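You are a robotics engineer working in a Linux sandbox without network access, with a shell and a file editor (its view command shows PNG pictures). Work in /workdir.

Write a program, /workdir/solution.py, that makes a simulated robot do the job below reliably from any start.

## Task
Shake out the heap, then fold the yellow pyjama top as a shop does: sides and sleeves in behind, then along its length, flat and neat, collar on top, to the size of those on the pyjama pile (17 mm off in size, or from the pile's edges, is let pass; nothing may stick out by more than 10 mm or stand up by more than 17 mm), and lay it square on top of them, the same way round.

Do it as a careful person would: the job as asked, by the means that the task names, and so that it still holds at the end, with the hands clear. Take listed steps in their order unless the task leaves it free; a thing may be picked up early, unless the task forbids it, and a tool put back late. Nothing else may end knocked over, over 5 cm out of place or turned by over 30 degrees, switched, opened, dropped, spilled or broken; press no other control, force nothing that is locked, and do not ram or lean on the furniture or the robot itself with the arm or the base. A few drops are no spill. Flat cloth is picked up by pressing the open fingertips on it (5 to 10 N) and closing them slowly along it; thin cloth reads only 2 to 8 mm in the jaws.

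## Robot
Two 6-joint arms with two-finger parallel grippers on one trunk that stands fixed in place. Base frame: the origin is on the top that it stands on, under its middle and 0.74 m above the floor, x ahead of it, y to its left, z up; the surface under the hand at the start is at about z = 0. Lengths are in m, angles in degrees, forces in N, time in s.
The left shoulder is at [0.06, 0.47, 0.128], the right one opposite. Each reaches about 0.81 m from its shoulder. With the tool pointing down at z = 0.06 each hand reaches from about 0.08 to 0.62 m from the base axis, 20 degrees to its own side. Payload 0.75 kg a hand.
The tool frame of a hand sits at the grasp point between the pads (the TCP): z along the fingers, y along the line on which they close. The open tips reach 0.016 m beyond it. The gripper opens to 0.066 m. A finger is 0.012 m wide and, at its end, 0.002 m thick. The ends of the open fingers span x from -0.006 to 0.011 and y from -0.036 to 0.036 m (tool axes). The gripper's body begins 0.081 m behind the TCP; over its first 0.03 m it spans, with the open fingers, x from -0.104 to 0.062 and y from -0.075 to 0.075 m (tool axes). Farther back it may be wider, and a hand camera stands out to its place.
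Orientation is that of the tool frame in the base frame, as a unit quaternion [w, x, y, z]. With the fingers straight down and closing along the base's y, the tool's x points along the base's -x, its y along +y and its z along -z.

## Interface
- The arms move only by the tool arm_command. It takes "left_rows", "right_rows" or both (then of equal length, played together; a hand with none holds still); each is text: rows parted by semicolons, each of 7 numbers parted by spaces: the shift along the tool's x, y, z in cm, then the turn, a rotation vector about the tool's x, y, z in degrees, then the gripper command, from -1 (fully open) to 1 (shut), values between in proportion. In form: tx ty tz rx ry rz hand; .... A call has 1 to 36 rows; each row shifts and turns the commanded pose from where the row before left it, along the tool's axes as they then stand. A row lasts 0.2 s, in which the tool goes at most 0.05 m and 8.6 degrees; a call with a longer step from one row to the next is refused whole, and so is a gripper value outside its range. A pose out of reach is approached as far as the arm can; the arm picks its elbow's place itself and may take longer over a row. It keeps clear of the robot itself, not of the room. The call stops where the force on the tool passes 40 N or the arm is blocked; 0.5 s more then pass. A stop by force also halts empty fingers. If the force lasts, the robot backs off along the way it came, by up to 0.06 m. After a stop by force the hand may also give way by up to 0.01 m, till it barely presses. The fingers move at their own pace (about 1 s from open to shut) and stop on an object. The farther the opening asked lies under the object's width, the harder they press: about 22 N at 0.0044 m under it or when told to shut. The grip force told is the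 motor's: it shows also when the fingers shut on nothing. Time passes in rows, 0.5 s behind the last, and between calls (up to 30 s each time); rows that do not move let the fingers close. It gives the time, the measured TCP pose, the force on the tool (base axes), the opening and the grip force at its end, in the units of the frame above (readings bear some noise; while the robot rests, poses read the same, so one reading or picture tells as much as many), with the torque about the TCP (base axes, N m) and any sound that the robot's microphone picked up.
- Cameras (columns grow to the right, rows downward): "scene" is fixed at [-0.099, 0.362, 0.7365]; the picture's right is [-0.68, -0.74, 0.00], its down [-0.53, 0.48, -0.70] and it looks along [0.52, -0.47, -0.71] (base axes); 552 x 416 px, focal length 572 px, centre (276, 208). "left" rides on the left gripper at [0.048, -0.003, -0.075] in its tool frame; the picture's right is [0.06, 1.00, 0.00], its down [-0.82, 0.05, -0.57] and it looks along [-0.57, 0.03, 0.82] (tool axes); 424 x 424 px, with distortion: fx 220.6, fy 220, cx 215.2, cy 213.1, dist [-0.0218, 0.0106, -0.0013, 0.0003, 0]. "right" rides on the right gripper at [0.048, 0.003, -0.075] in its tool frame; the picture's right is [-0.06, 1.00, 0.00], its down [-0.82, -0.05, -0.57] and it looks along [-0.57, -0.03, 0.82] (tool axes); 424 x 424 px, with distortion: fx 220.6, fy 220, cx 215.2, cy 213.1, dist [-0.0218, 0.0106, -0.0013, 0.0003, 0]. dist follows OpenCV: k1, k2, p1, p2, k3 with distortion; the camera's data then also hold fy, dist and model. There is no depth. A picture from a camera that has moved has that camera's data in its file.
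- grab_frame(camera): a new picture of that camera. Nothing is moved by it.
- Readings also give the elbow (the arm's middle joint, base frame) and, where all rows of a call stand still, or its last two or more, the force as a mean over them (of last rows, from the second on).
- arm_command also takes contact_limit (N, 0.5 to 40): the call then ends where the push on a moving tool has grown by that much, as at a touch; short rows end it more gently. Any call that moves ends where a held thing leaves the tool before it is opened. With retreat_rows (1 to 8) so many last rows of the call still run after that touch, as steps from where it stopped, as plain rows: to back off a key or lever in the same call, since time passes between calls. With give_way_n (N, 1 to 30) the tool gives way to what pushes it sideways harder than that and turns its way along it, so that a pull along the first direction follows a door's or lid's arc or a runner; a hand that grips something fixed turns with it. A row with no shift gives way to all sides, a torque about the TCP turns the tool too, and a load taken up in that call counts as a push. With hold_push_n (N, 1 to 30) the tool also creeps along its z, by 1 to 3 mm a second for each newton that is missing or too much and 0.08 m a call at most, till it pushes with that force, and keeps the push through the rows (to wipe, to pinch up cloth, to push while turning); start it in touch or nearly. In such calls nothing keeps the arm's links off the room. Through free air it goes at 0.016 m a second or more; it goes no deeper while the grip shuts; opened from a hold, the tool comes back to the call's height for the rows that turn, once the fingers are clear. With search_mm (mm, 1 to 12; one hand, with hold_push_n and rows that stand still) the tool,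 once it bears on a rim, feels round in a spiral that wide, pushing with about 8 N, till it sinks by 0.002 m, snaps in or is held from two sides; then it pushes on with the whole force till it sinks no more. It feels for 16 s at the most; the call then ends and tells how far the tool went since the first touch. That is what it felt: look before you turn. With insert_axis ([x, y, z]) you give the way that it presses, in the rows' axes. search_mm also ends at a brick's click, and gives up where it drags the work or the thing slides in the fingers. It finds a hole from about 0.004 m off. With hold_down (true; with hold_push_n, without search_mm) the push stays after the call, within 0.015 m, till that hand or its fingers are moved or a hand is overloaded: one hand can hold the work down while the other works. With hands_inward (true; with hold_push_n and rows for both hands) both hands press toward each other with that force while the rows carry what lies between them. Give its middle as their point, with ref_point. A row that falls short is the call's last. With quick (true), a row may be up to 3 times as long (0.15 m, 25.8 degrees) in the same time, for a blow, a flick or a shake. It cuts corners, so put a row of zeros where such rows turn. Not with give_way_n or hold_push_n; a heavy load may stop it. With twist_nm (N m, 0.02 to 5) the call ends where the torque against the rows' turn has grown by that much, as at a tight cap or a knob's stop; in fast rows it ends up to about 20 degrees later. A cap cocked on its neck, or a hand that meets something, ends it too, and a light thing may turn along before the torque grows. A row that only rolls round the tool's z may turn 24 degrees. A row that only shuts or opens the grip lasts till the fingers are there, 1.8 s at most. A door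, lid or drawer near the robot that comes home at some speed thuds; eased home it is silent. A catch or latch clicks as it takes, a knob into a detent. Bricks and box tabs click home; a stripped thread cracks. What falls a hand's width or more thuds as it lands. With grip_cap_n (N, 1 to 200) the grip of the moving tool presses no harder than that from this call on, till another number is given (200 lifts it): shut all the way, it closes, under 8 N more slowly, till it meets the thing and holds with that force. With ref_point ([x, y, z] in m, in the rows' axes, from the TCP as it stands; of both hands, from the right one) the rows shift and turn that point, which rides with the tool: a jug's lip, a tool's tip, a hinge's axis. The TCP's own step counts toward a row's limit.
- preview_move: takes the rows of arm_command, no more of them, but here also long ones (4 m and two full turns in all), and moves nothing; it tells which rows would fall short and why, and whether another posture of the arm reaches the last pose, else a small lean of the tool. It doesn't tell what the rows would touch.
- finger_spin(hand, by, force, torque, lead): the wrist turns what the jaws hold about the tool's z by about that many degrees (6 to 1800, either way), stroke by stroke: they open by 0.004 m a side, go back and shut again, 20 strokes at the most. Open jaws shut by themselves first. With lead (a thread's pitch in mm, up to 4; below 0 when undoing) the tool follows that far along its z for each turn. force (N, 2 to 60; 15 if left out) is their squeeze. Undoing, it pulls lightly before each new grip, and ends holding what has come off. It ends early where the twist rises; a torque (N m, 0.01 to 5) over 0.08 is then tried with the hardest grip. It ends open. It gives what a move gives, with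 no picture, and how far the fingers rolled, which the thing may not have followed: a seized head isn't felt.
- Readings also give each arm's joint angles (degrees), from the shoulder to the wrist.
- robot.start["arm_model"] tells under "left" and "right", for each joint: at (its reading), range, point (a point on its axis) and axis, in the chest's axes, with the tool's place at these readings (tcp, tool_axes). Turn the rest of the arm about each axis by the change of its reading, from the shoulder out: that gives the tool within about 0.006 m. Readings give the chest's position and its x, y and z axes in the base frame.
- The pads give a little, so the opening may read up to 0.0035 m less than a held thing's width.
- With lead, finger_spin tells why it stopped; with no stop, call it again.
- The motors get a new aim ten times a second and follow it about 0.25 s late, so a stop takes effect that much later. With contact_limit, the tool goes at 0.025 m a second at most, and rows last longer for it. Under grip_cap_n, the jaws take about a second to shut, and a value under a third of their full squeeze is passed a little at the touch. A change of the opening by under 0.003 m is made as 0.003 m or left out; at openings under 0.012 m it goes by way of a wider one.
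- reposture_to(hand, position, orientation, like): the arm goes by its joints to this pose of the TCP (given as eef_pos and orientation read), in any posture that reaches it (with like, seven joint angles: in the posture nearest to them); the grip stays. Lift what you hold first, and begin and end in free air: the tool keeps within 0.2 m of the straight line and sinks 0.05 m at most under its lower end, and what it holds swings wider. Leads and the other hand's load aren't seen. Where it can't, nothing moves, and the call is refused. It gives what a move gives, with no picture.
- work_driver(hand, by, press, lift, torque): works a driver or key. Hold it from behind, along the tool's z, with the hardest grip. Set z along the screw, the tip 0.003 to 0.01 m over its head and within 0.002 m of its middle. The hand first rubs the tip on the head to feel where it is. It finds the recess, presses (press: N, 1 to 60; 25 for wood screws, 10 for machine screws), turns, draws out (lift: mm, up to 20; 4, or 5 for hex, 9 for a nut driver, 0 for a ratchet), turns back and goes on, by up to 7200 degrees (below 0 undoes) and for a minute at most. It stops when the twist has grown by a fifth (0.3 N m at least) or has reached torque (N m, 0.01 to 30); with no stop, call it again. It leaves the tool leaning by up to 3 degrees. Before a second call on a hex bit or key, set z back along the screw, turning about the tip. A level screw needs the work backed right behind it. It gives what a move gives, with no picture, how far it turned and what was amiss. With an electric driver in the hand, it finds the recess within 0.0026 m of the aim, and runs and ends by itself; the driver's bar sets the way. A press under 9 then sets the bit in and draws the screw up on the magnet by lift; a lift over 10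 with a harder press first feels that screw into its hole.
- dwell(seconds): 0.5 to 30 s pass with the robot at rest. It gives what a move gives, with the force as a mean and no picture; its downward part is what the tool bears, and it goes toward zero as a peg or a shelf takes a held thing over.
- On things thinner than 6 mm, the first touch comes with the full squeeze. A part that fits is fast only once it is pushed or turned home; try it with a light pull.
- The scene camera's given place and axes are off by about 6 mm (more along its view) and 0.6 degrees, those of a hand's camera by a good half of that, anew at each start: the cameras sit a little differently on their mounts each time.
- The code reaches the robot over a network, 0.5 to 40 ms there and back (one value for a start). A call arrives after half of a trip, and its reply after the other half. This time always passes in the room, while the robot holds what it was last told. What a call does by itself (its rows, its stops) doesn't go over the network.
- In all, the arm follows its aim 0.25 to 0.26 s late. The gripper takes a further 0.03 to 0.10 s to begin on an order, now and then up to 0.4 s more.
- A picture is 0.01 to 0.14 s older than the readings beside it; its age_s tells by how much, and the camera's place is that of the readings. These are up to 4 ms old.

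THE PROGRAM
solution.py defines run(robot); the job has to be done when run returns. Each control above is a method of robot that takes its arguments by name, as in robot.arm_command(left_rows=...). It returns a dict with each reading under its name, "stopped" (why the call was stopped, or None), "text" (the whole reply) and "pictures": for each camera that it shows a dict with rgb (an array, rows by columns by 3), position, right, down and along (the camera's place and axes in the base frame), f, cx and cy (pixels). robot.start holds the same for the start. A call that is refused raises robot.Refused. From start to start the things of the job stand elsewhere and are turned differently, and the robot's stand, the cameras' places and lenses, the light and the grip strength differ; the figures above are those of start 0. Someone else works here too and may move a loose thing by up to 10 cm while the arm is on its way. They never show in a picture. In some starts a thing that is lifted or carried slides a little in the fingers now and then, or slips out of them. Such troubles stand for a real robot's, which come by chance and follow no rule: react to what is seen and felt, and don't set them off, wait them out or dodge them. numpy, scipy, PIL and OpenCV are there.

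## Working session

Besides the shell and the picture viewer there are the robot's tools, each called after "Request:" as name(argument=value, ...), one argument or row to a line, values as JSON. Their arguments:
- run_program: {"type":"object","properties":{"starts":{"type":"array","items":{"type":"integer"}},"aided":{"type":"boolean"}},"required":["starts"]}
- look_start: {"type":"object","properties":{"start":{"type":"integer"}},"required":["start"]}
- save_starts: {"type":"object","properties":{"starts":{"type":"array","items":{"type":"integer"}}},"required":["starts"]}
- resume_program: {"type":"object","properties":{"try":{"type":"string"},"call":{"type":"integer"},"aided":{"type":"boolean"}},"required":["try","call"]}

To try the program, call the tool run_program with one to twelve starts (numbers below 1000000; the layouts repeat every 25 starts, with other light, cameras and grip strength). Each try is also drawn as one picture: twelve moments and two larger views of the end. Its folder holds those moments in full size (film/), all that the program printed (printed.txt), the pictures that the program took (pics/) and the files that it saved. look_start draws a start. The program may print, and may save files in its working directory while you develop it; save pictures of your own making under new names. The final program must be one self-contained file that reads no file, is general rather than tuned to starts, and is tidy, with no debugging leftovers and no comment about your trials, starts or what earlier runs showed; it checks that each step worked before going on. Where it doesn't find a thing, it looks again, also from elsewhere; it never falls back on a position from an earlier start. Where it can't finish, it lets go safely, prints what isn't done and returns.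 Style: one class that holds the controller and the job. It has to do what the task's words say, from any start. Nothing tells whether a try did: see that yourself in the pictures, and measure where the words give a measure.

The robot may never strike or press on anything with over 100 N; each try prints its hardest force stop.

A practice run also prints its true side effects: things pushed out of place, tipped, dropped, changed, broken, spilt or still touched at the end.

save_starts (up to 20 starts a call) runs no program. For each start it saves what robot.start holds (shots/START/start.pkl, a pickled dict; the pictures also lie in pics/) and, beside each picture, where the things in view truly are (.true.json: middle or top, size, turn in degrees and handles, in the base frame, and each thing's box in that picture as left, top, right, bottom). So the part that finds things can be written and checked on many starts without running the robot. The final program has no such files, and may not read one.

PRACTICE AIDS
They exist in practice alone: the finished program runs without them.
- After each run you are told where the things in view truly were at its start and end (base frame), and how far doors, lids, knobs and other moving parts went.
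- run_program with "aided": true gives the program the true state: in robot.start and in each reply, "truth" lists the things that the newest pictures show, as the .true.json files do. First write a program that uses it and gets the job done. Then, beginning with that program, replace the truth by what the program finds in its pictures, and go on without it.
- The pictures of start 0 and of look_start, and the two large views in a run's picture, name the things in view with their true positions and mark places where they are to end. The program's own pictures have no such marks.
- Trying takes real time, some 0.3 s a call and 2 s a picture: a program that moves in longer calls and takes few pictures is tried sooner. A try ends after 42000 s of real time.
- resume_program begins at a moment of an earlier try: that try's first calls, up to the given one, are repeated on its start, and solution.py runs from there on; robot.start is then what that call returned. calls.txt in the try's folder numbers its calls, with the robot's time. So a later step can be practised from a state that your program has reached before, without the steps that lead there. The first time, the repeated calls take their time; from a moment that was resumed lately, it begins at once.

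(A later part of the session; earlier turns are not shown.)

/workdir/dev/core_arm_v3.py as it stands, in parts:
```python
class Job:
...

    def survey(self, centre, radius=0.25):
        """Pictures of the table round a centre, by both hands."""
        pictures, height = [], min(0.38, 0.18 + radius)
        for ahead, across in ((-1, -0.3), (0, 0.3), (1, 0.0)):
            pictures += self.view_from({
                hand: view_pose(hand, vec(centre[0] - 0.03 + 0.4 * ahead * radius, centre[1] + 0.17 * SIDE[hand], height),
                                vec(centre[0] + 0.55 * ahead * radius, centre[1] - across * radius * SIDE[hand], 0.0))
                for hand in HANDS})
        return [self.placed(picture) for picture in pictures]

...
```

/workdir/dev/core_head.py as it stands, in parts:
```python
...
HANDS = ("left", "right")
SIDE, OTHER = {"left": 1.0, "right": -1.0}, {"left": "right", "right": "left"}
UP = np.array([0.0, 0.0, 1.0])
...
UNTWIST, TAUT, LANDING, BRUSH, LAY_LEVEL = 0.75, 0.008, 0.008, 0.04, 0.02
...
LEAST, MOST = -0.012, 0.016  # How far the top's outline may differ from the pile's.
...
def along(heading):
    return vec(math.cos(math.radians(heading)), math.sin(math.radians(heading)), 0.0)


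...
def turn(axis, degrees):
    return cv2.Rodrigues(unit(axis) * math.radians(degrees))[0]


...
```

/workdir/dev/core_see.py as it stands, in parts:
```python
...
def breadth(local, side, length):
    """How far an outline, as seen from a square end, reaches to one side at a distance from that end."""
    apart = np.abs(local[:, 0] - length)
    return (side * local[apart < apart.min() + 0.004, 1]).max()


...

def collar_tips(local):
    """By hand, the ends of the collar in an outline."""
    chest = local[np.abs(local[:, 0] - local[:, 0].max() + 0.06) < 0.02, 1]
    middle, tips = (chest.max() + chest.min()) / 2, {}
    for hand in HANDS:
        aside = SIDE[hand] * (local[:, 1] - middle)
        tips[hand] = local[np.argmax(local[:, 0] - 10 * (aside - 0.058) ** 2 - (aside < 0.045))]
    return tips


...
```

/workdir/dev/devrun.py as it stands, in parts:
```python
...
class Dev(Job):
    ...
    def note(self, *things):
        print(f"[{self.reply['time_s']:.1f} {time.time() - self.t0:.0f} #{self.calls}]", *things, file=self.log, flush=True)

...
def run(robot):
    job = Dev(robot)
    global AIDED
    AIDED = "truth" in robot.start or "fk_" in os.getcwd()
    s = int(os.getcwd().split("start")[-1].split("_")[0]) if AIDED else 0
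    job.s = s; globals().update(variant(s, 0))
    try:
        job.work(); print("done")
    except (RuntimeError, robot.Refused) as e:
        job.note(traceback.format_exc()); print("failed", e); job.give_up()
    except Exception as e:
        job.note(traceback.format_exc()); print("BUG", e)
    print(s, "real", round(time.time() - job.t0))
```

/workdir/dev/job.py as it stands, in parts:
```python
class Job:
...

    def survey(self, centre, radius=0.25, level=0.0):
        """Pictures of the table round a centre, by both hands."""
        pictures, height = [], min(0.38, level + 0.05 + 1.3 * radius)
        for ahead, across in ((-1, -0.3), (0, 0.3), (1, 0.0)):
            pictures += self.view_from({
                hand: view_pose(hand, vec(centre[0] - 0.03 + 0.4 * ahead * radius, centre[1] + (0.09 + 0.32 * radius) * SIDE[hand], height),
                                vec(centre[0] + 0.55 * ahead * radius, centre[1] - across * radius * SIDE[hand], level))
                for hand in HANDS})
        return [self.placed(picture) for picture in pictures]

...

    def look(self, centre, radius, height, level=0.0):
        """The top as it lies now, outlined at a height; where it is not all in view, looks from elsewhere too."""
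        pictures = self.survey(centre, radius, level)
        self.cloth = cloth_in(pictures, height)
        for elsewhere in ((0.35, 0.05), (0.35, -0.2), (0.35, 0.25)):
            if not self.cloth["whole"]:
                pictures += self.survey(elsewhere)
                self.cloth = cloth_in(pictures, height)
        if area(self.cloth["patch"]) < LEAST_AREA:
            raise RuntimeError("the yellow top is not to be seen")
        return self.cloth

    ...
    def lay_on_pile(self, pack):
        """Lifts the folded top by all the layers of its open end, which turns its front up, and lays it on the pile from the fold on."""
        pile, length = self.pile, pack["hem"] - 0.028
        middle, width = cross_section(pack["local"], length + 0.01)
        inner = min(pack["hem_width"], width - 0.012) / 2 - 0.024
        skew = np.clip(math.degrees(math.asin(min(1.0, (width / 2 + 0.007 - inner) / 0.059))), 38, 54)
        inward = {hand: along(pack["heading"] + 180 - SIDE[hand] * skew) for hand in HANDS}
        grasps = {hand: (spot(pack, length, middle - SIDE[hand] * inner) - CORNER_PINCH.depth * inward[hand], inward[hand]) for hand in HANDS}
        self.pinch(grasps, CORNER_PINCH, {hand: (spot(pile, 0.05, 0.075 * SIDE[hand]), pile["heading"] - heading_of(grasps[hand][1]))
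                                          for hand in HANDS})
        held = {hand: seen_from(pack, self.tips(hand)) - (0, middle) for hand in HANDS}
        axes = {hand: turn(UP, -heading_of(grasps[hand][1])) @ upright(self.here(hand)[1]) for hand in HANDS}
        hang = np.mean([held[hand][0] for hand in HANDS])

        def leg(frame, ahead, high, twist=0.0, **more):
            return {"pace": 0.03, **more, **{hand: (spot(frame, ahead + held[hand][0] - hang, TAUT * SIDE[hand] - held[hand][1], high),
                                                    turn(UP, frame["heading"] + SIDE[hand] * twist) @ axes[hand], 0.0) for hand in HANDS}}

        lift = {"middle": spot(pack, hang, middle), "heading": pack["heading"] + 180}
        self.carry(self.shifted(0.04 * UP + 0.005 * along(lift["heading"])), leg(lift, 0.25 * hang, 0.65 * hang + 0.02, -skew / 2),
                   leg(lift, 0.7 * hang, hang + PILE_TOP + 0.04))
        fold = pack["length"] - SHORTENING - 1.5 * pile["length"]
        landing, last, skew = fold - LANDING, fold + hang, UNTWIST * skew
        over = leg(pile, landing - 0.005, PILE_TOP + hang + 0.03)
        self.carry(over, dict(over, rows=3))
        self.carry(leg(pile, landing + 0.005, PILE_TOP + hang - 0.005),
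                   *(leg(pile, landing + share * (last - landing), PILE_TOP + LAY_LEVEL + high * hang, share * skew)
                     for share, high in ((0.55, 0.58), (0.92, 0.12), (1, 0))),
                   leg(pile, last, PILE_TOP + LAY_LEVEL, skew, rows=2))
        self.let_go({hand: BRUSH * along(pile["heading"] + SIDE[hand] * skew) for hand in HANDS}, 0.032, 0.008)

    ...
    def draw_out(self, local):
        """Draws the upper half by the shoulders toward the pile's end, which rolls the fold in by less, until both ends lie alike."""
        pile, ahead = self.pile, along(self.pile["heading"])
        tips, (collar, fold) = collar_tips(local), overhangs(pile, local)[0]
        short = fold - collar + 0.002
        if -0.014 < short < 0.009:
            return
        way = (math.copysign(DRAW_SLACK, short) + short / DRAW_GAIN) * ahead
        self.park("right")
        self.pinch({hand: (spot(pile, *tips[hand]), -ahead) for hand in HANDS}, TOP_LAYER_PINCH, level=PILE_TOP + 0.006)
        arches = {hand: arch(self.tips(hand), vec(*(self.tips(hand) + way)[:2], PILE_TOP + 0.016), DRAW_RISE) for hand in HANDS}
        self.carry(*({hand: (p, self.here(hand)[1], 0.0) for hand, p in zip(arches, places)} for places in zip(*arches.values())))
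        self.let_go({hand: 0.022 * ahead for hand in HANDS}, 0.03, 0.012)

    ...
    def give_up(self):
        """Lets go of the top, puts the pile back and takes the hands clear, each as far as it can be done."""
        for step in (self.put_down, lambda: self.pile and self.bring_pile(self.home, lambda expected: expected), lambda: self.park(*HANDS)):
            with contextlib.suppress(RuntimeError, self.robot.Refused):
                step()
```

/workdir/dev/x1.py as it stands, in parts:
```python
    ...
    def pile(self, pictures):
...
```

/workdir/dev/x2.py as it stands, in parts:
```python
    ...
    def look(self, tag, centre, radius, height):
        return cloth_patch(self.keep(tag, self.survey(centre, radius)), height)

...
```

```bash
cd /workdir/dev; python3 - <<'EOF'
s=open('job.py').read()
def rep(a,b,n=1):
    global s
    assert s.count(a)==n,(a,s.count(a))
    s=s.replace(a,b)
rep('''        skew = np.clip(math.degrees(math.asin(min(1.0, (width / 2 + 0.007 - inner) / 0.059))), 38, 54)
        inward = {hand: along(pack["heading"] + 180 - SIDE[hand] * skew) for hand in HANDS}
''','''        skew = {hand: skew_to_clear(pack["local"], -SIDE[hand], length, inner - SIDE[hand] * middle) for hand in HANDS}
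        inward = {hand: along(pack["heading"] + 180 - SIDE[hand] * skew[hand]) for hand in HANDS}
''')
rep('''turn(UP, frame["heading"] + SIDE[hand] * twist) @ axes[hand], 0.0) for hand in HANDS}}''',
    '''turn(UP, frame["heading"] + SIDE[hand] * twist * skew[hand]) @ axes[hand], 0.0)
                                             for hand in HANDS}}''')
rep("0.65 * hang + 0.02, -skew / 2)","0.65 * hang + 0.02, -0.5)")
rep("landing, last, skew = fold - LANDING, fold + hang, UNTWIST * skew","landing, last = fold - LANDING, fold + hang")
rep("high * hang, share * skew)","high * hang, share * UNTWIST)")
rep("PILE_TOP + LAY_LEVEL, skew, rows=2))","PILE_TOP + LAY_LEVEL, UNTWIST, rows=2))")
rep('''along(pile["heading"] + SIDE[hand] * skew) for hand''','''along(pile["heading"] + SIDE[hand] * UNTWIST * skew[hand]) for hand''')
# level parameter
rep("def survey(self, centre, radius=0.25, level=0.0):","def survey(self, centre, radius=0.25):")
rep("min(0.38, level + 0.05 + 1.3 * radius)","min(0.38, 0.05 + 1.3 * radius)")
rep("across * radius * SIDE[hand], level))","across * radius * SIDE[hand], 0.0))")
rep("def look(self, centre, radius, height, level=0.0):","def look(self, centre, radius, height):")
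rep("self.survey(centre, radius, level)","self.survey(centre, radius)")
rep('''        short = fold - collar + 0.002
''','''        short = max(fold - collar + 0.002, 0.01 if fold + collar < LEAST + 0.002 else -1)
''')
open('job.py','w').write(s)
s=open('core_see.py').read()
rep('''def collar_tips(local):''','''def skew_to_clear(local, side, length, aside):
    """How far to turn the open fingers, with one tip at a point within an outline, so that the other clears its side."""
    edge = max(breadth(local, side, length + farther) for farther in (0.03, 0.04, 0.05))
    return np.clip(math.degrees(math.asin(np.clip((edge + 0.008 - aside) / 0.059, 0, 1))), 38, 54)


def collar_tips(local):''')
open('core_see.py','w').write(s)
EOF
grep -n "self.look(\|self.survey(" job.py; python3 at.py 029,030,031 | cut -c1-200; cat dw.py | head -30
```

```text
198:        pictures = self.survey(centre, radius)
202:                pictures += self.survey(elsewhere)
394:        centre = centre_of(self.look(centre_of(cloth["patch"]) if cloth["whole"] else (0.33, 0.0), 0.25, 0.02)["patch"])
395:        pictures = self.survey(centre, 0.15)
418:        centre = centre_of(self.look((0.36, 0.0), 0.25, 0.008)["patch"])
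515:        cloth, depths = self.look((0.36, 0.05), 0.25, 0.002), {"along": 0.22, "across": 0.07}
585:        return seen_from(top, outline(self.look(spot(top, 0.21, 0), 0.22, 0.004)["patch"]))
603:        strip = square_end(self.look(spot(top, 0.21, 0), 0.2, 0.009)["patch"], self.home["width"], 0.3, top["heading"])
606:        close = footprint(self.survey(spot(strip, 0.05, 0), 0.12), 0.009)
623:        patch = self.look(spot(strip, 0.32, 0), 0.11, 0.014)["patch"]
029 126 top w323 L437 f0.99 z15 | strip w166 L438 | pack w178 L248 hw150 | g 6.0 8.5 | [-9, -8, -4, 11, -17, 7] ome to the pile's size
029 131 top w328 L438 f1.00 z23 | strip w160 L438 | pack w175 L244 hw152 | g 7.3 8.0 | [-1, -7, -8, 13, -8, 5]  None
029 131 top w327 L434 f1.00 z15 | strip w172 L433 | pack w184 L245 hw178 | g 7.0 7.3 | [] 
029 134 top w316 L440 f0.99 z25 | strip w149 L437 | pack w166 L239 hw130 | g 7.2 8.3 | [3, -9, -3, -2, -6, -5]  None
029 134 top w322 L428 f1.00 z21 | strip w162 L434 | pack w173 L241 hw153 | g 4.3 7.9 | [] 
029 135 top w324 L424 f0.99 z21 | strip w168 L433 | pack w178 L245 hw160 | g 7.7 7.5 | [10, -14, 2, 11, -4, 13]  None
029 135 top w326 L431 f1.00 z14 | strip w165 L435 | pack w175 L239 hw158 | g 8.0 7.3 | [] 
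029 137 top w325 L437 f1.00 z15 | strip w169 L439 | pack w180 L249 hw162 | g 6.5 7.1 | [8, -2, 8, 5, 6, 13]  None
029 137 top w325 L434 f1.00 z13 | strip w178 L438 | pack w189 L248 hw173 | g 8.1 7.7 | [10, -1, -8, 25, 9, 17] ome to the pile's size
029 138 top w320 L435 f0.99 z15 | strip w175 L438 | pack w184 L242 hw171 | g 7.1 7.7 | [-5, -14, 11, 11, -19, 22] ome to the pile's size
029 138 top w318 L438 f0.97 z27 | strip w172 L436 | pack w186 L248 hw162 | g 8.1 8.7 | [-4, 2, 7, 8, -2, 15]  None
029 141 top w325 L442 f1.00 z29 | strip w163 L440 | pack w175 L244 hw155 | g 6.8 7.2 | [-2, -6, 0, 9, -8, 9]  None
029 143 top w324 L436 f1.00 z19 | strip w165 L433 | pack w177 L244 hw164 | g 6.6 6.1 | [5, -9, 0, 5, -4, 5]  None
029 143 top w324 L440 f1.00 z19 | strip w166 L429 | pack w178 L243 hw163 | g 7.5 7.5 | [2, -6, 0, 4, -4, 4]  None
029 144 top w326 L439 f1.00 z15 | strip w160 L436 | pack w175 L237 hw146 | g 6.9 7.6 | [9, -4, 0, 5, 5, 5]  None
029 144 top w322 L430 f1.00 z17 | strip w161 L426 | pack w176 L241 hw151 | g 7.6 8.4 | [] 
029 146 top w311 L423 f0.99 z18 | strip w166 L433 | pack w183 L250 hw150 | g 8.1 7.2 | [] he pile, the top's front does not show: shaking it out anew.
029 146 top w310 L427 f1.00 z18 | strip w177 L433 | pack w186 L259 hw172 | g 6.7 8.1 | [] 
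029 147 top w321 L437 f1.00 z22 | strip w165 L424 | pack w182 L231 hw164 | g 3.3 6.7 | [6, -12, 17, -8, -6, 9] lie square on the pile
029 147 top w311 L432 f1.00 z18 | strip None | pack None | g | [] 
030 150 top w328 L442 f1.00 z26 | strip w170 L435 | pack w182 L241 hw163 | g 7.0 7.2 | [-5, 3, 7, -4, -2, 3]  None
030 152 top w326 L442 f1.00 z28 | strip w165 L434 | pack w179 L249 hw150 | g 8.1 8.1 | [-6, -1, -1, -3, -7, -4]  None
030 154 top w326 L442 f1.00 z22 | strip w171 L435 | pack w186 L247 hw169 | g 6.2 6.9 | [-13, 10, 4, 2, -3, 6]  None
030 155 top w318 L443 f0.99 z26 | strip w150 L439 | pack w171 L238 hw128 | g 7.9 6.8 | [11, 14, 24, -14, 25, 10] ome to the pile's size
030 155 top w315 L438 f1.00 z30 | strip w165 L436 | pack w176 L245 hw157 | g 7.7 7.7 | [-1, 7, 3, 8, 6, 11]  None
030 158 top w320 L441 f0.98 z25 | strip w165 L443 | pack w179 L237 hw148 | g 7.0 7.3 | [-9, 5, 3, 0, -4, 3]  None
030 161 top w318 L432 f0.99 z13 | strip w185 L435 | pack w190 L256 hw180 | g 7.8 6.5 | [10, 8, 41, -14, 18, 27] ome to the pile's size
030 161 top w323 L433 f0.99 z15 | strip w181 L440 | pack w188 L257 hw160 | g 8.2 7.1 | [] 
030 163 top w323 L433 f1.00 z15 | strip w174 L435 | pack w182 L246 hw169 | g 6.5 6.6 | [0, 0, 4, 9, 0, 13]  None
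030 165 top w319 L428 f1.00 z14 | strip w179 L439 | pack w187 L252 hw176 | g 6.3 6.7 | [4, 10, 14, 15, 14, 29] ome to the pile's size
030 167 top w321 L437 f1.00 z22 | strip w179 L429 | pack w188 L253 hw172 | g 7.6 6.4 | [13, -8, 12, 1, 5, 13]  None
030 171 top w318 L441 f0.98 z21 | strip w178 L440 | pack w183 L263 hw173 | g 7.3 7.4 | [0, -1, 11, 6, -1, 17] ome to the pile's size
030 171 top w311 L433 f0.98 z15 | strip w178 L443 | pack w183 L261 hw166 | g 6.9 8.3 | [6, -3, 14, 17, 3, 31] ome to the pile's size
030 171 top w310 L428 f0.99 z17 | strip w177 L434 | pack w184 L257 hw162 | g 6.9 7.4 | [8, -3, 27, 7, 5, 34] ome to the pile's size
030 173 top w318 L445 f1.00 z21 | strip w174 L438 | pack w186 L243 hw164 | g 6.5 7.2 | [4, 3, 6, 14, 7, 20] ome to the pile's size
030 173 top w315 L425 f1.00 z20 | strip w168 L433 | pack w182 L241 hw159 | g 6.5 7.6 | [4, 6, 7, 12, 10, 19] ome to the pile's size
030 173 top w316 L432 f0.97 z20 | strip w168 L434 | pack w185 L248 hw159 | g 3.6 6.5 | [-8, -6, 1, 12, -14, 13] ome to the pile's size
030 174 top w328 L437 f1.00 z25 | strip w168 L433 | pack w180 L248 hw164 | g 5.2 6.8 | [] he pile, the top's front does not show: shaking it out anew.
030 174 top w320 L436 f0.97 z21 | strip w166 L435 | pack w182 L243 hw163 | g 8.0 6.2 | [-9, 6, 6, 0, -3, 6]  None
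031 134 top w307 L426 f1.00 z28 | strip w148 L437 | pack w166 L232 hw131 | g 7.3 6.1 | [15, 18, 34, -25, 33, 9] ome to the pile's size
031 138 top w318 L443 f1.00 z19 | strip w162 L445 | pack w167 L249 hw158 | g 7.4 8.1 | [2, 4, -3, 17, 6, 14] lie square on the pile
031 142 top w321 L437 f1.00 z16 | strip w165 L434 | pack w182 L263 hw159 | g 6.3 7.7 | [] p on the pile, the top's front does not show: starting over.
031 146 top w318 L438 f0.99 z25 | strip w169 L441 | pack w178 L250 hw156 | g 6.7 8.1 | [-4, 4, 3, 4, 0, 7]  None
031 147 top w320 L437 f1.00 z21 | strip w159 L426 | pack w171 L242 hw158 | g 6.3 6.7 | [-12, -6, 6, -8, -18, -2] ome to the pile's size
031 152 top w330 L437 f0.99 z22 | strip w176 L435 | pack w184 L247 hw172 | g 7.0 7.0 | [5, -7, 2, 7, -2, 9]  None
031 152 top w327 L429 f1.00 z22 | strip w169 L429 | pack w177 L252 hw174 | g 4.1 7.6 | []  failed the top's front does not show
031 155 top w318 L441 f1.00 z30 | strip w162 L436 | pack w172 L241 hw155 | g 6.4 7.5 | [-9, 3, 0, 1, -6, 1]  None
031 155 top w316 L439 f0.99 z23 | strip w164 L434 | pack w176 L251 hw165 | g 6.6 5.7 | [8, 13, -6, 2, 21, -4] ome to the pile's size
031 158 top w324 L439 f1.00 z20 | strip w163 L437 | pack w179 L242 hw156 | g 7.3 6.7 | [-4, -4, 3, -4, -8, -1]  None
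031 158 top w318 L436 f1.00 z25 | strip w168 L436 | pack w178 L243 hw166 | g 6.7 7.6 | [-1, 3, -2, 5, 2, 3]  None
031 161 top w322 L438 f1.00 z20 | strip w170 L439 | pack w178 L244 hw153 | g 7.8 7.1 | [0, 1, 12, 4, 1, 16]  None
031 165 top w325 L440 f1.00 z28 | strip w173 L441 | pack w178 L249 hw166 | g 7.0 6.5 | [-11, 13, 4, 7, 2, 11]  None
031 171 top w310 L440 f0.96 z22 | strip w165 L439 | pack w167 L247 hw164 | g 6.6 7.8 | [0, 5, 7, 0, 5, 7]  None
031 173 top w318 L433 f1.00 z25 | strip w164 L435 | pack w175 L250 hw156 | g 6.8 7.9 | [7, 0, 1, 7, 7, 8]  None
"""dw.py runs: each draw: overhangs before/after (estimated pile), tips' way, true neck/hem/fold shifts"""
exec(open('/workdir/dev/pf.py').read().split("if __name__=='__main__'")[0])
import re
def tips(line):
    return {h:np.array(x.split(),float) for h,x in re.findall(r' ([lr]) \[([^\]]*)\]',line)}
for run in sys.argv[1].split(','):
  for dd in sorted(glob.glob(f'/workdir/runs/{run}_start*'),key=lambda d:int(d.split('start')[1])):
    s=dd.split('start')[1]; L=open(dd+'/log.txt').read().split('\n')
    keep=lambda xs:[int(x.split('KEEP ')[1].split()[0]) for x in xs if 'KEEP' in x and ' laid ' in x]
    for i in [j for j,x in enumerate(L) if 'PINCH draw_out right' in x and len(tips(L[j+1]))==2]:
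        if not keep(L[i:]): continue
        A,B=(load_keep(f'{dd}/k{k:03d}_laid.pkl') for k in (keep(L[:i])[-1],keep(L[i:])[0])); P=B['pile']
        oa,ob=(overhangs(P,seen_from(P,outline(stack_cloth(d,d['pile'])['patch']))) for d in (A,B))
        jl=[j for j in range(i) if 'PINCH draw_out left' in L[j]][-1]
        a={**tips(L[jl-1]),**tips(L[i-1])}; b=tips(L[i+1]); way=[seen_from(P,b[h])[0]-seen_from(P,a[h])[0] for h in 'lr']
        u=lambda d,k:seen_from(P,np.array(d['truth'][k]))
        t='' if not A['truth'] else ' neck '+mm([u(A,'neck')[0],(u(B,'neck')-u(A,'neck'))[0]])+' hem '+mm(u(A,'own_corners')[:2,0])+' d '+mm((u(B,'own_corners')-u(A,'own_corners'))[:2,0])+' cuffs d '+mm((u(B,'own_corners')-u(A,'own_corners'))[2:,0])+' z '+mm([A['truth']['top_z']-.042,B['truth']['top_z']-.042])
        print(s,mm(oa),'->',mm(ob),'| d',mm((ob-oa)[0]),'way',mm(way),'at',mm([seen_from(P,a[h])[0] for h in 'lr']),'g',L[jl].split()[-1][4:],L[i].split()[-1][4:],t)
```

```bash
cd /workdir/dev; python3 - <<'EOF'
s=open('job.py').read()
def rep(a,b,n=1):
    global s
    assert s.count(a)==n,(a,s.count(a))
    s=s.replace(a,b)
rep('''        short = max(fold - collar + 0.002, 0.01 if fold + collar < LEAST + 0.002 else -1)
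        if -0.014 < short < 0.009:
            return
''','''        short = fold - collar + 0.002
        if -0.014 < short < 0.009:
            if fold + collar > LEAST:
                return
            short = 0.009
''')
open('job.py','w').write(s)
EOF
cat > v14.py <<'EOF'


def variant(s, attempt):
    return dict(FORCED=0, CAP=19000)
EOF
mkdir -p /tmp/oldfk; for d in /tmp/fk_start*; do cp $d/log.txt /tmp/oldfk/$(basename $d).txt; done; ls /tmp/oldfk | wc -l; cat fake2.py
```

```text
25
"""kinematic stand-in with a flat painted world"""
import random, pickle, sys, os, glob, json, numpy as np, cv2
from scipy.spatial.transform import Rotation as Rot
src = open('/workdir/solution.py').read(); ns = {}; exec(src, ns); globals().update({k: v for k, v in ns.items() if not k.startswith('__')})
def shirt(kind, hem, heading):
    e = {"middle": vec(*hem, 0), "heading": heading}
    h = {"flat": [(0, .162), (.25, .162), (.245, .22), (.33, .236), (.375, .155), (.43, .058), (.41, 0)],
         "flop": [(0, .162), (.2, .162), (.26, .24), (.28, .22), (.28, 0)], "strip": [(0, .095), (.41, .095), (.43, .058), (.41, 0)],
         "laid": [(0, .095), (.21, .095), (.229, .058), (.21, 0)], "pack": [(.19, .095), (.41, .095), (.43, .058), (.41, 0)]}[kind]
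    P = np.array([spot(e, *q, {"laid": 0.056, "pack": 0.014, "strip": 0.009}.get(kind, 0)) for q in h + [(a, -b) for a, b in h[::-1]]])
    return P, [spot(e, .015, .15), spot(e, .015, -.15), spot(e, .32, -.25), spot(e, .32, .25)]
class Fake:
    class Refused(Exception): pass
    def __init__(s, n):
        s.start = pickle.load(open(f'/workdir/shots/{n}/start.pkl', 'rb')); s.cur = dict(s.start); s.t = 0; s.n = n
        s.P = {h: (np.array(s.start[h + '_eef_pos']), Rot.from_quat(np.roll(s.start[h + '_orientation'], -1))) for h in HANDS}
        s.mount = {}
        for h in HANDS:
            p, R = s.P[h]; pic = s.start['pictures'][h]; s.mount[h] = (R.inv().apply(pic['position'] - p), R.inv().as_matrix() @ camera_axes(pic))
        for f in glob.glob(f'/workdir/shots/{n}/pics/*.true.json'):
            for t in json.load(open(f))['things']:
                if 'folded' in t['name'] and t['centre'][2] > 0.025: s.pile = t
        s.B = n % 25 in (2, 5, 8, 9, 11, 12, 20, 21, 23); s.releases = 0; s.closed = False; s.low = 9; s.gap = 9
    def arm_command(s, quick=False, **kw):
        for h in HANDS:
            if h + '_rows' not in kw: continue
            p, R = s.P[h]; rows = [np.array(r.split(), float) for r in kw[h + '_rows'].split(';')]; k = 3 if quick else 1
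            assert len(rows) <= 36
            for r in rows:
                assert np.linalg.norm(r[:3]) <= 5.0 * k and np.linalg.norm(r[3:6]) <= 8.6 * k and abs(r[6]) <= 1, r
                p = p + R.apply(r[:3] / 100); R = R * Rot.from_rotvec(r[3:6], degrees=True)
                if s.t > 3 and not feasible(h, p, R.as_matrix(), -0.5): print('infeasible', s.t, h, p.round(3), inverse_kinematics(h, p, R.as_matrix()))
            if 'hold_push_n' in kw: p = p + 0.008 * R.apply(kw.get('insert_axis', [0, 0, 1]))
            s.P[h] = (p, R); s.cur[h + '_eef_pos'] = list(p); s.cur[h + '_orientation'] = list(np.roll(R.as_quat(), 1)); s.cur[h + '_finger_gap'] = max(0.004, 0.033 * (1 - r[6]))
            if 'hold_push_n' in kw: s.P[h] = (p + 0.005 * R.apply(kw.get('insert_axis', [0, 0, 1])), R)
            q = inverse_kinematics(h, p, R.as_matrix()) * JOINT_SIGN[h]; s.cur[h + '_joint angles'] = list(np.insert(q, 2, 0))
        closed = any(s.cur[h + '_finger_gap'] < 0.005 for h in HANDS); s.releases += s.closed and not closed; s.closed = closed
        s.t += 0.5 + 0.2 * len(rows); s.cur['time_s'] = s.t; s.cur['stopped'] = None
        if closed and 'hold_push_n' not in kw and random.random() < s.chance:
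            s.cur['stopped'] = 'left the tool'; s.cur[random.choice([h for h in HANDS if s.cur[h + '_finger_gap'] < 0.005]) + '_finger_gap'] = 0.0
        return dict(s.cur)
    def reposture_to(s, hand, position, orientation, like=None):
        s.P[hand] = (np.array(position), Rot.from_quat(np.roll(orientation, -1))); s.t += 1
        return dict(s.cur)
    state = 'heap'; chance = float(os.environ.get('SLIP', 0))
    def world(s):
        k = s.state; hem, hd = (0.548, 0.05), 178
        if k == 'heap': return np.array([(.2, .07, 0), (.224, .156, 0), (.33, .14, 0), (.39, .02, 0), (.344, -.056, 0), (.25, -.03, 0)]) + float(os.environ.get('SHIFT', 0)) * along(137.5 * s.n), None, None
        if k == 'bunch': return np.array([(.2, .12, 0), (.3, .2, 0), (.55, .28, 0), (.6, .15, 0), (.5, .08, 0), (.3, .07, 0)]), None, None
        if k == 'lay1': return (*shirt('flop', (0.49, 0.03), 176), vec(0.25, 0.04, 0) if s.B else None)
        if k == 'opened': return (*shirt('flop', (0.54, 0.09), 176), vec(0.3, 0.09, 0) if s.B else None)
        if k == 'across': return (*shirt('flop', (0.34, -0.03), 92), None)
        if k == 'near': return (*shirt('flat', (0.165, 0.05), 2), vec(0.42, 0.04, 0))
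        if k == 'laid':
            e = {"middle": vec(*s.pile['centre'][:2], 0), "heading": s.pile['yaw'] + 90}
            return (*shirt('laid', spot(e, -0.1145, 0)[:2], e['heading']), spot(e, -0.04, 0, 0.056))
        return (*shirt(k, hem, hd), None)
    def grab_frame(s, camera):
        pic = dict(s.start['pictures'][camera])
        if camera in HANDS:
            p, R = s.P[camera]; pic['position'] = p + R.apply(s.mount[camera][0]); pic['right'], pic['down'], pic['along'] = (R.as_matrix() @ s.mount[camera][1]).T
        pic['place'], pic['view'] = np.array(pic['position']), camera_axes(pic)
        im = np.zeros_like(pic['rgb']); im[:] = (165, 120, 78)
        def fill(P, c):
            P = np.vstack([np.linspace(a, b, 20) for a, b in zip(P, np.roll(P, -1, 0))]); cv2.fillPoly(im, [np.round(project(pic, P)[0] * 8).astype('i4')], c, cv2.LINE_AA, 3)
        disc = lambda c: np.array([c + 0.03 * along(a) for a in range(0, 360, 20)])
        e = {"middle": vec(*s.pile['centre'][:2], 0.04), "heading": s.pile['yaw'] + 90}
        fill(np.array([spot(e, *q) for q in ((-.11, .09), (.095, .09), (.11, .055), (.095, 0), (.11, -.055), (.095, -.09), (-.11, -.09))]), (60, 130, 120)); fill(disc(spot(e, -0.04, 0)), (220, 220, 215))
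        P, own, moon = s.world(); fill(P, (175, 138, 58))
        if moon is not None: fill(disc(moon), (220, 220, 215))
        pic['rgb'] = im; s.t += 0.05
        return dict(s.cur, pictures={camera: pic}, truth=[dict(name='yellow', neck=[0,0,1], top_z=0, own_corners=0)])
def hook(r):
    J = ns['Job']
    def after(name, f):
        def g(self, *a):
            out = getattr(J, name)(self, *a); f(self, *a); return out
        setattr(ns['Dev'], name, g)
    to = lambda k: lambda self, *a: setattr(r, 'state', k)
    after('slide', lambda self, way: setattr(r, 'pile', dict(centre=self.pile['middle'], yaw=self.pile['heading'] - 90)))
    for name, k in dict(spread_heap='lay1', shake_open='opened', lay_across='across', fold_sides='strip', fold_length='pack', lay_on_pile='laid').items(): after(name, to(k))
    after('lay_by_hem', lambda self, top, side, far: setattr(r, 'state', 'flat' if far else 'near'))
    def clear(self, patch):
        if caller_is('fetch'): r.state = 'bunch'
        else: J.check_clear(self, patch)
    caller_is = lambda n: sys._getframe(2).f_code.co_name == n
    ns['Dev'].check_clear = clear
    fails = [1] * int(os.environ.get('REDO', 0))
    def check(self, *a):
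        if fails: fails.pop(); raise RuntimeError('pretend')
    after('true_up', check)
if __name__ == '__main__':
    ns['calibrate'] = lambda pics: ({c: np.zeros(12) for c in HANDS + ('scene',)}, {c: 9999 for c in HANDS + ('scene',)})
    for n in sys.argv[1:]:
        os.system(f'rm -rf /tmp/fk_start{n}; mkdir -p /tmp/fk_start{n}'); os.chdir(f'/tmp/fk_start{n}'); random.seed(int(n))
        r = Fake(int(n)); hook(r); ns['run'](r); sys.stdout.write(f'sim time {round(r.t)} releases {r.releases}\n')
```

```bash
cd /workdir/dev; ./mk devrun.py v14.py; time REDO=1 ./fk; cat > /tmp/cmp.py <<'EOF'
import re,sys
def get(f):
    L=open(f).read().split('\n'); out={}
    for i,l in enumerate(L):
        if 'PINCH' in l:
            m=re.search(r"insert_axis': \[([^\]]*)\]",L[i-1])
            if m: out.setdefault(' '.join(l.split('PINCH ')[1].split()[:2]),[round(float(x),2) for x in m.group(1).split(',')])
    return out
for n in range(25):
    a,b=get(f'/tmp/oldfk/fk_start{n}.txt'),get(f'/tmp/fk_start{n}/log.txt')
    for k in a:
        if k in b and a[k]!=b[k] and k.split()[0] not in ('shake_open','fetch'): print(n,k,a[k],b[k])
EOF
python3 /tmp/cmp.py
```

```text
26:
0 lay_on_pile left [-0.39, 0.37, 0.84] [-0.32, 0.37, 0.87]
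1 lay_on_pile left [-0.39, 0.37, 0.84] [-0.32, 0.37, 0.87]
2 lay_on_pile left [-0.39, 0.37, 0.84] [-0.32, 0.37, 0.87]
3 spread_heap right [-0.34, -0.0, 0.94] [-0.26, -0.0, 0.97]
3 lay_on_pile left [-0.39, 0.37, 0.84] [-0.32, 0.37, 0.87]
4 lay_on_pile left [-0.39, 0.37, 0.84] [-0.32, 0.37, 0.87]
5 lay_on_pile left [-0.39, 0.37, 0.84] [-0.32, 0.37, 0.87]
6 lay_on_pile left [-0.39, 0.37, 0.84] [-0.32, 0.37, 0.87]
7 lay_on_pile left [-0.39, 0.37, 0.84] [-0.32, 0.37, 0.87]
8 lay_on_pile left [-0.39, 0.37, 0.84] [-0.32, 0.37, 0.87]
9 lay_on_pile left [-0.39, 0.37, 0.84] [-0.32, 0.37, 0.87]
10 lay_on_pile left [-0.39, 0.37, 0.84] [-0.32, 0.37, 0.87]
11 lay_on_pile left [-0.39, 0.37, 0.84] [-0.32, 0.37, 0.87]
12 lay_on_pile left [-0.39, 0.37, 0.84] [-0.32, 0.37, 0.87]
13 lay_on_pile left [-0.39, 0.37, 0.84] [-0.32, 0.37, 0.87]
14 lay_on_pile left [-0.39, 0.37, 0.84] [-0.32, 0.37, 0.87]
15 lay_on_pile left [-0.39, 0.37, 0.84] [-0.32, 0.37, 0.87]
16 spread_heap right [-0.34, -0.0, 0.94] [-0.26, -0.0, 0.97]
16 lay_on_pile left [-0.39, 0.37, 0.84] [-0.32, 0.37, 0.87]
17 lay_on_pile left [-0.39, 0.37, 0.84] [-0.32, 0.37, 0.87]
18 lay_on_pile left [-0.39, 0.37, 0.84] [-0.32, 0.37, 0.87]
19 lay_on_pile left [-0.39, 0.37, 0.84] [-0.32, 0.37, 0.87]
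20 lay_on_pile left [-0.39, 0.37, 0.84] [-0.32, 0.37, 0.87]
21 lay_on_pile left [-0.39, 0.37, 0.84] [-0.32, 0.37, 0.87]
22 lay_on_pile left [-0.39, 0.37, 0.84] [-0.32, 0.37, 0.87]
23 lay_on_pile left [-0.39, 0.37, 0.84] [-0.32, 0.37, 0.87]
24 spread_heap right [-0.34, -0.0, 0.94] [-0.26, -0.0, 0.97]
24 lay_on_pile left [-0.39, 0.37, 0.84] [-0.32, 0.37, 0.87]
real	4m16.476s
user	7m23.491s
sys	0m38.833s
```

```bash
cd /workdir/dev; ls old | grep 031; diff old/core_head_031.py core_head.py; grep -h "insert_axis" -A1 /workdir/runs/031_*/log.txt | grep -B1 "PINCH lay_on_pile" | grep -o "insert_axis': [^}]*} [lr]" | sort -k5 | awk '{print $2,$3,$4,$5}' | paste - - - 
```

```text
core_cam_031.py
core_head_031.py
core_plan_031.py
core_see_031.py
job_031.py
40,41c40,42
< # The top, laid flat: the width of its body, its least length, and the least reach of an uncurled sleeve from its middle.
< BODY_WIDTH, FLAT_LENGTH, SLEEVE_REACH = 0.325, 0.42, 0.224
---
> # The top, laid flat: the width of its body, its full and its least length, and the least reach of an uncurled sleeve.
> BODY_WIDTH, FULL_LENGTH, FLAT_LENGTH, SLEEVE_REACH = 0.325, 0.44, 0.42, 0.224
> LEAST_AREA = 0.01  # The top covers more than this however it lies.
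48,52c49,56
< # Ways to pinch: how far within the edge the inner fingertip presses, the opening, the tilt,
< # and whether the outer finger sweeps the cloth to the inner one.
< Pinch = collections.namedtuple("Pinch", "depth opening tilt sweep")
< CUFF_PINCH, EDGE_PINCH, CORNER_PINCH = Pinch(0.019, 0.038, 0, False), Pinch(0.026, 0.04, 4, True), Pinch(0.04, 0.064, 22, True)
< LOOSE_PINCH, TOP_LAYER_PINCH = Pinch(0.032, 0.046, 6, True), Pinch(0.05, 0.04, 0, True)
---
> # Ways to pinch: how far within the edge the inner fingertip presses, the opening, the tilt, whether the outer finger sweeps
> # the cloth to the inner one, and the tries: how much deeper, how far aside, and the least thickness that counts as a hold.
> Pinch = collections.namedtuple("Pinch", "depth opening tilt sweep tries")
> ANY_LAYER = ((0, 0, 0.0015), (0.004, 0.004, 0.0015), (0.008, -0.004, 0.0015), (0.013, 0, 0.0015), (0.03, 0, 0.0015))
> ALL_LAYERS = ((0, 0, 0.0055), (-0.007, 0, 0.0015), (0.004, 0, 0.0015))
> CUFF_PINCH, EDGE_PINCH = Pinch(0.019, 0.038, 0, False, ANY_LAYER), Pinch(0.026, 0.04, 4, True, ANY_LAYER)
> LOOSE_PINCH, TOP_LAYER_PINCH = Pinch(0.032, 0.046, 6, True, ANY_LAYER), Pinch(0.05, 0.04, 0, True, ANY_LAYER)
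> CORNER_PINCH = Pinch(0.04, 0.064, 22, True, ALL_LAYERS)
54c58
< ATTEMPTS, ROUNDS, PATIENCE, EVEN = 5, 30, 3600.0, 0.04
---
> ATTEMPTS, ROUNDS, PATIENCE, EVEN = 8, 30, 3600.0, 0.04
157,158c161,162
<     for lean in sorted(range(-60, 101, 2), key=abs):
<         leant = turn(axis, lean) @ R
---
>     for start, lean in itertools.product((R, upright(R)), sorted(range(-60, 101, 2), key=abs)):
>         leant = turn(axis, lean) @ start
218c222,223
<                 options.append((abs(lean) + 1.3 * abs(skew) + 0.2 * abs(roll) + 2 * max(0, abs(roll) - 155) + 60 * crowded, p, R))
---
>                 options.append((abs(lean) + 1.3 * abs(skew) + 0.2 * abs(roll) + 2 * max(0, abs(roll) - 155) + 60 * crowded,
>                                 (p, R), (p + depth * along(heading), R)))
221,222c226,227
<         if len(choice) == 1 or clearance(choice[0][1:], choice[1][1:]) > 0.03:
<             return {hand: option[2] for hand, option in zip(spots, choice)}
---
>         if len(choice) == 1 or all(clearance(a, b) > 0.03 for a, b in zip(choice[0][1:], choice[1][1:])):
>             return {hand: option[1][1] for hand, option in zip(spots, choice)}
[-0.161, 0.3746, 0.9131]} l	[-0.161, 0.3746, 0.9131]} l	[-0.1977, 0.4258, 0.883]} l
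[-0.24, 0.3746, 0.8956]} l	[-0.24, 0.3746, 0.8956]} l	[-0.24, 0.3746, 0.8956]} l
[-0.24, 0.3746, 0.8956]} l	[-0.3171, 0.3746, 0.8713]} l	[-0.3171, 0.3746, 0.8713]} l
[-0.3171, 0.3746, 0.8713]} l	[-0.3171, 0.3746, 0.8713]} l	[-0.3171, 0.3746, 0.8713]} l
[-0.3918, 0.3746, 0.8403]} l	[-0.3918, 0.3746, 0.8403]} l	[-0.3918, 0.3746, 0.8403]} l
[-0.0456, -0.4226, 0.9052]} r	[-0.087, -0.4717, 0.8775]} r	[0.0, -0.3746, 0.9272]} r
[0.0, -0.3746, 0.9272]} r	[0.0, -0.3746, 0.9272]} r	[0.0, -0.3746, 0.9272]} r
[0.0, -0.3746, 0.9272]} r	[0.0, -0.3746, 0.9272]} r	[0.0, -0.3746, 0.9272]} r
[0.0, -0.3746, 0.9272]} r	[0.0, -0.3746, 0.9272]} r	[0.0, -0.3746, 0.9272]} r
[0.0, -0.3746, 0.9272]} r	[0.0, -0.3746, 0.9272]} r	[0.0, -0.3746, 0.9272]} r
```

```bash
cd /workdir/dev; for d in /workdir/runs/030_start17[13] /workdir/runs/031_start14[26]; do echo $d; grep -o "^\[[0-9.]* [0-9]*" $d/log.txt | tr -d '[' | awk 'BEGIN{n=100}{if($1>n){printf "%d:%d ",$1,$2; n+=150}}END{print $1":"$2}'; done; time SLIP=0.03 ./fk
```

```text
/workdir/runs/030_start171
102:471 250:1163 401:2081 550:3063 701:3902 854:4614 1000:5200 1151:5838 1300:6285 1451:7407 1600:8133 1750:8728 1900:9186 2052:9835 2201:10263 2350:11082 2502:11756 2650:12517 2802:13279 2954:13792 3103:14362 3250:15140 3339.4:15336
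/workdir/runs/030_start173
103:460 250:1389 402:2262 551:3474 700:4115 850:5142 1000:5810 1152:6559 1301:7284 1450:7741 1604:8493 1752:9136 1900:9590 2050:10357 2200:10994 2215.8:11053
/workdir/runs/031_start142
100:432 250:1882 401:3035 538.8:4061
/workdir/runs/031_start146
102:521 250:1636 401:3392 507.4:4064
26:
real	2m34.950s
user	4m33.075s
sys	0m23.013s
```

```bash
cd /workdir/dev; SHIFT=0.1 ./fk; cat > v14.py <<'EOF'


def variant(s, attempt):
    return dict(FORCED=0, CAP=14500)
EOF
python3 - <<'EOF'
s=open('/workdir/dev/devrun.py').read()
s=s.replace('''job.note(traceback.format_exc()); print("failed", e); job.give_up()''','''job.note(traceback.format_exc()); print("failed", e); globals()["CAP"] = 1e9; job.give_up()''')
open('/workdir/dev/devrun.py','w').write(s)
EOF
for f in core_head core_cam core_see core_plan job; do cp $f.py old/${f}_032.py; done
./mk devrun.py v14.py; rm -rf /tmp/fk_start*/k*.pkl
```

```text
26:
```

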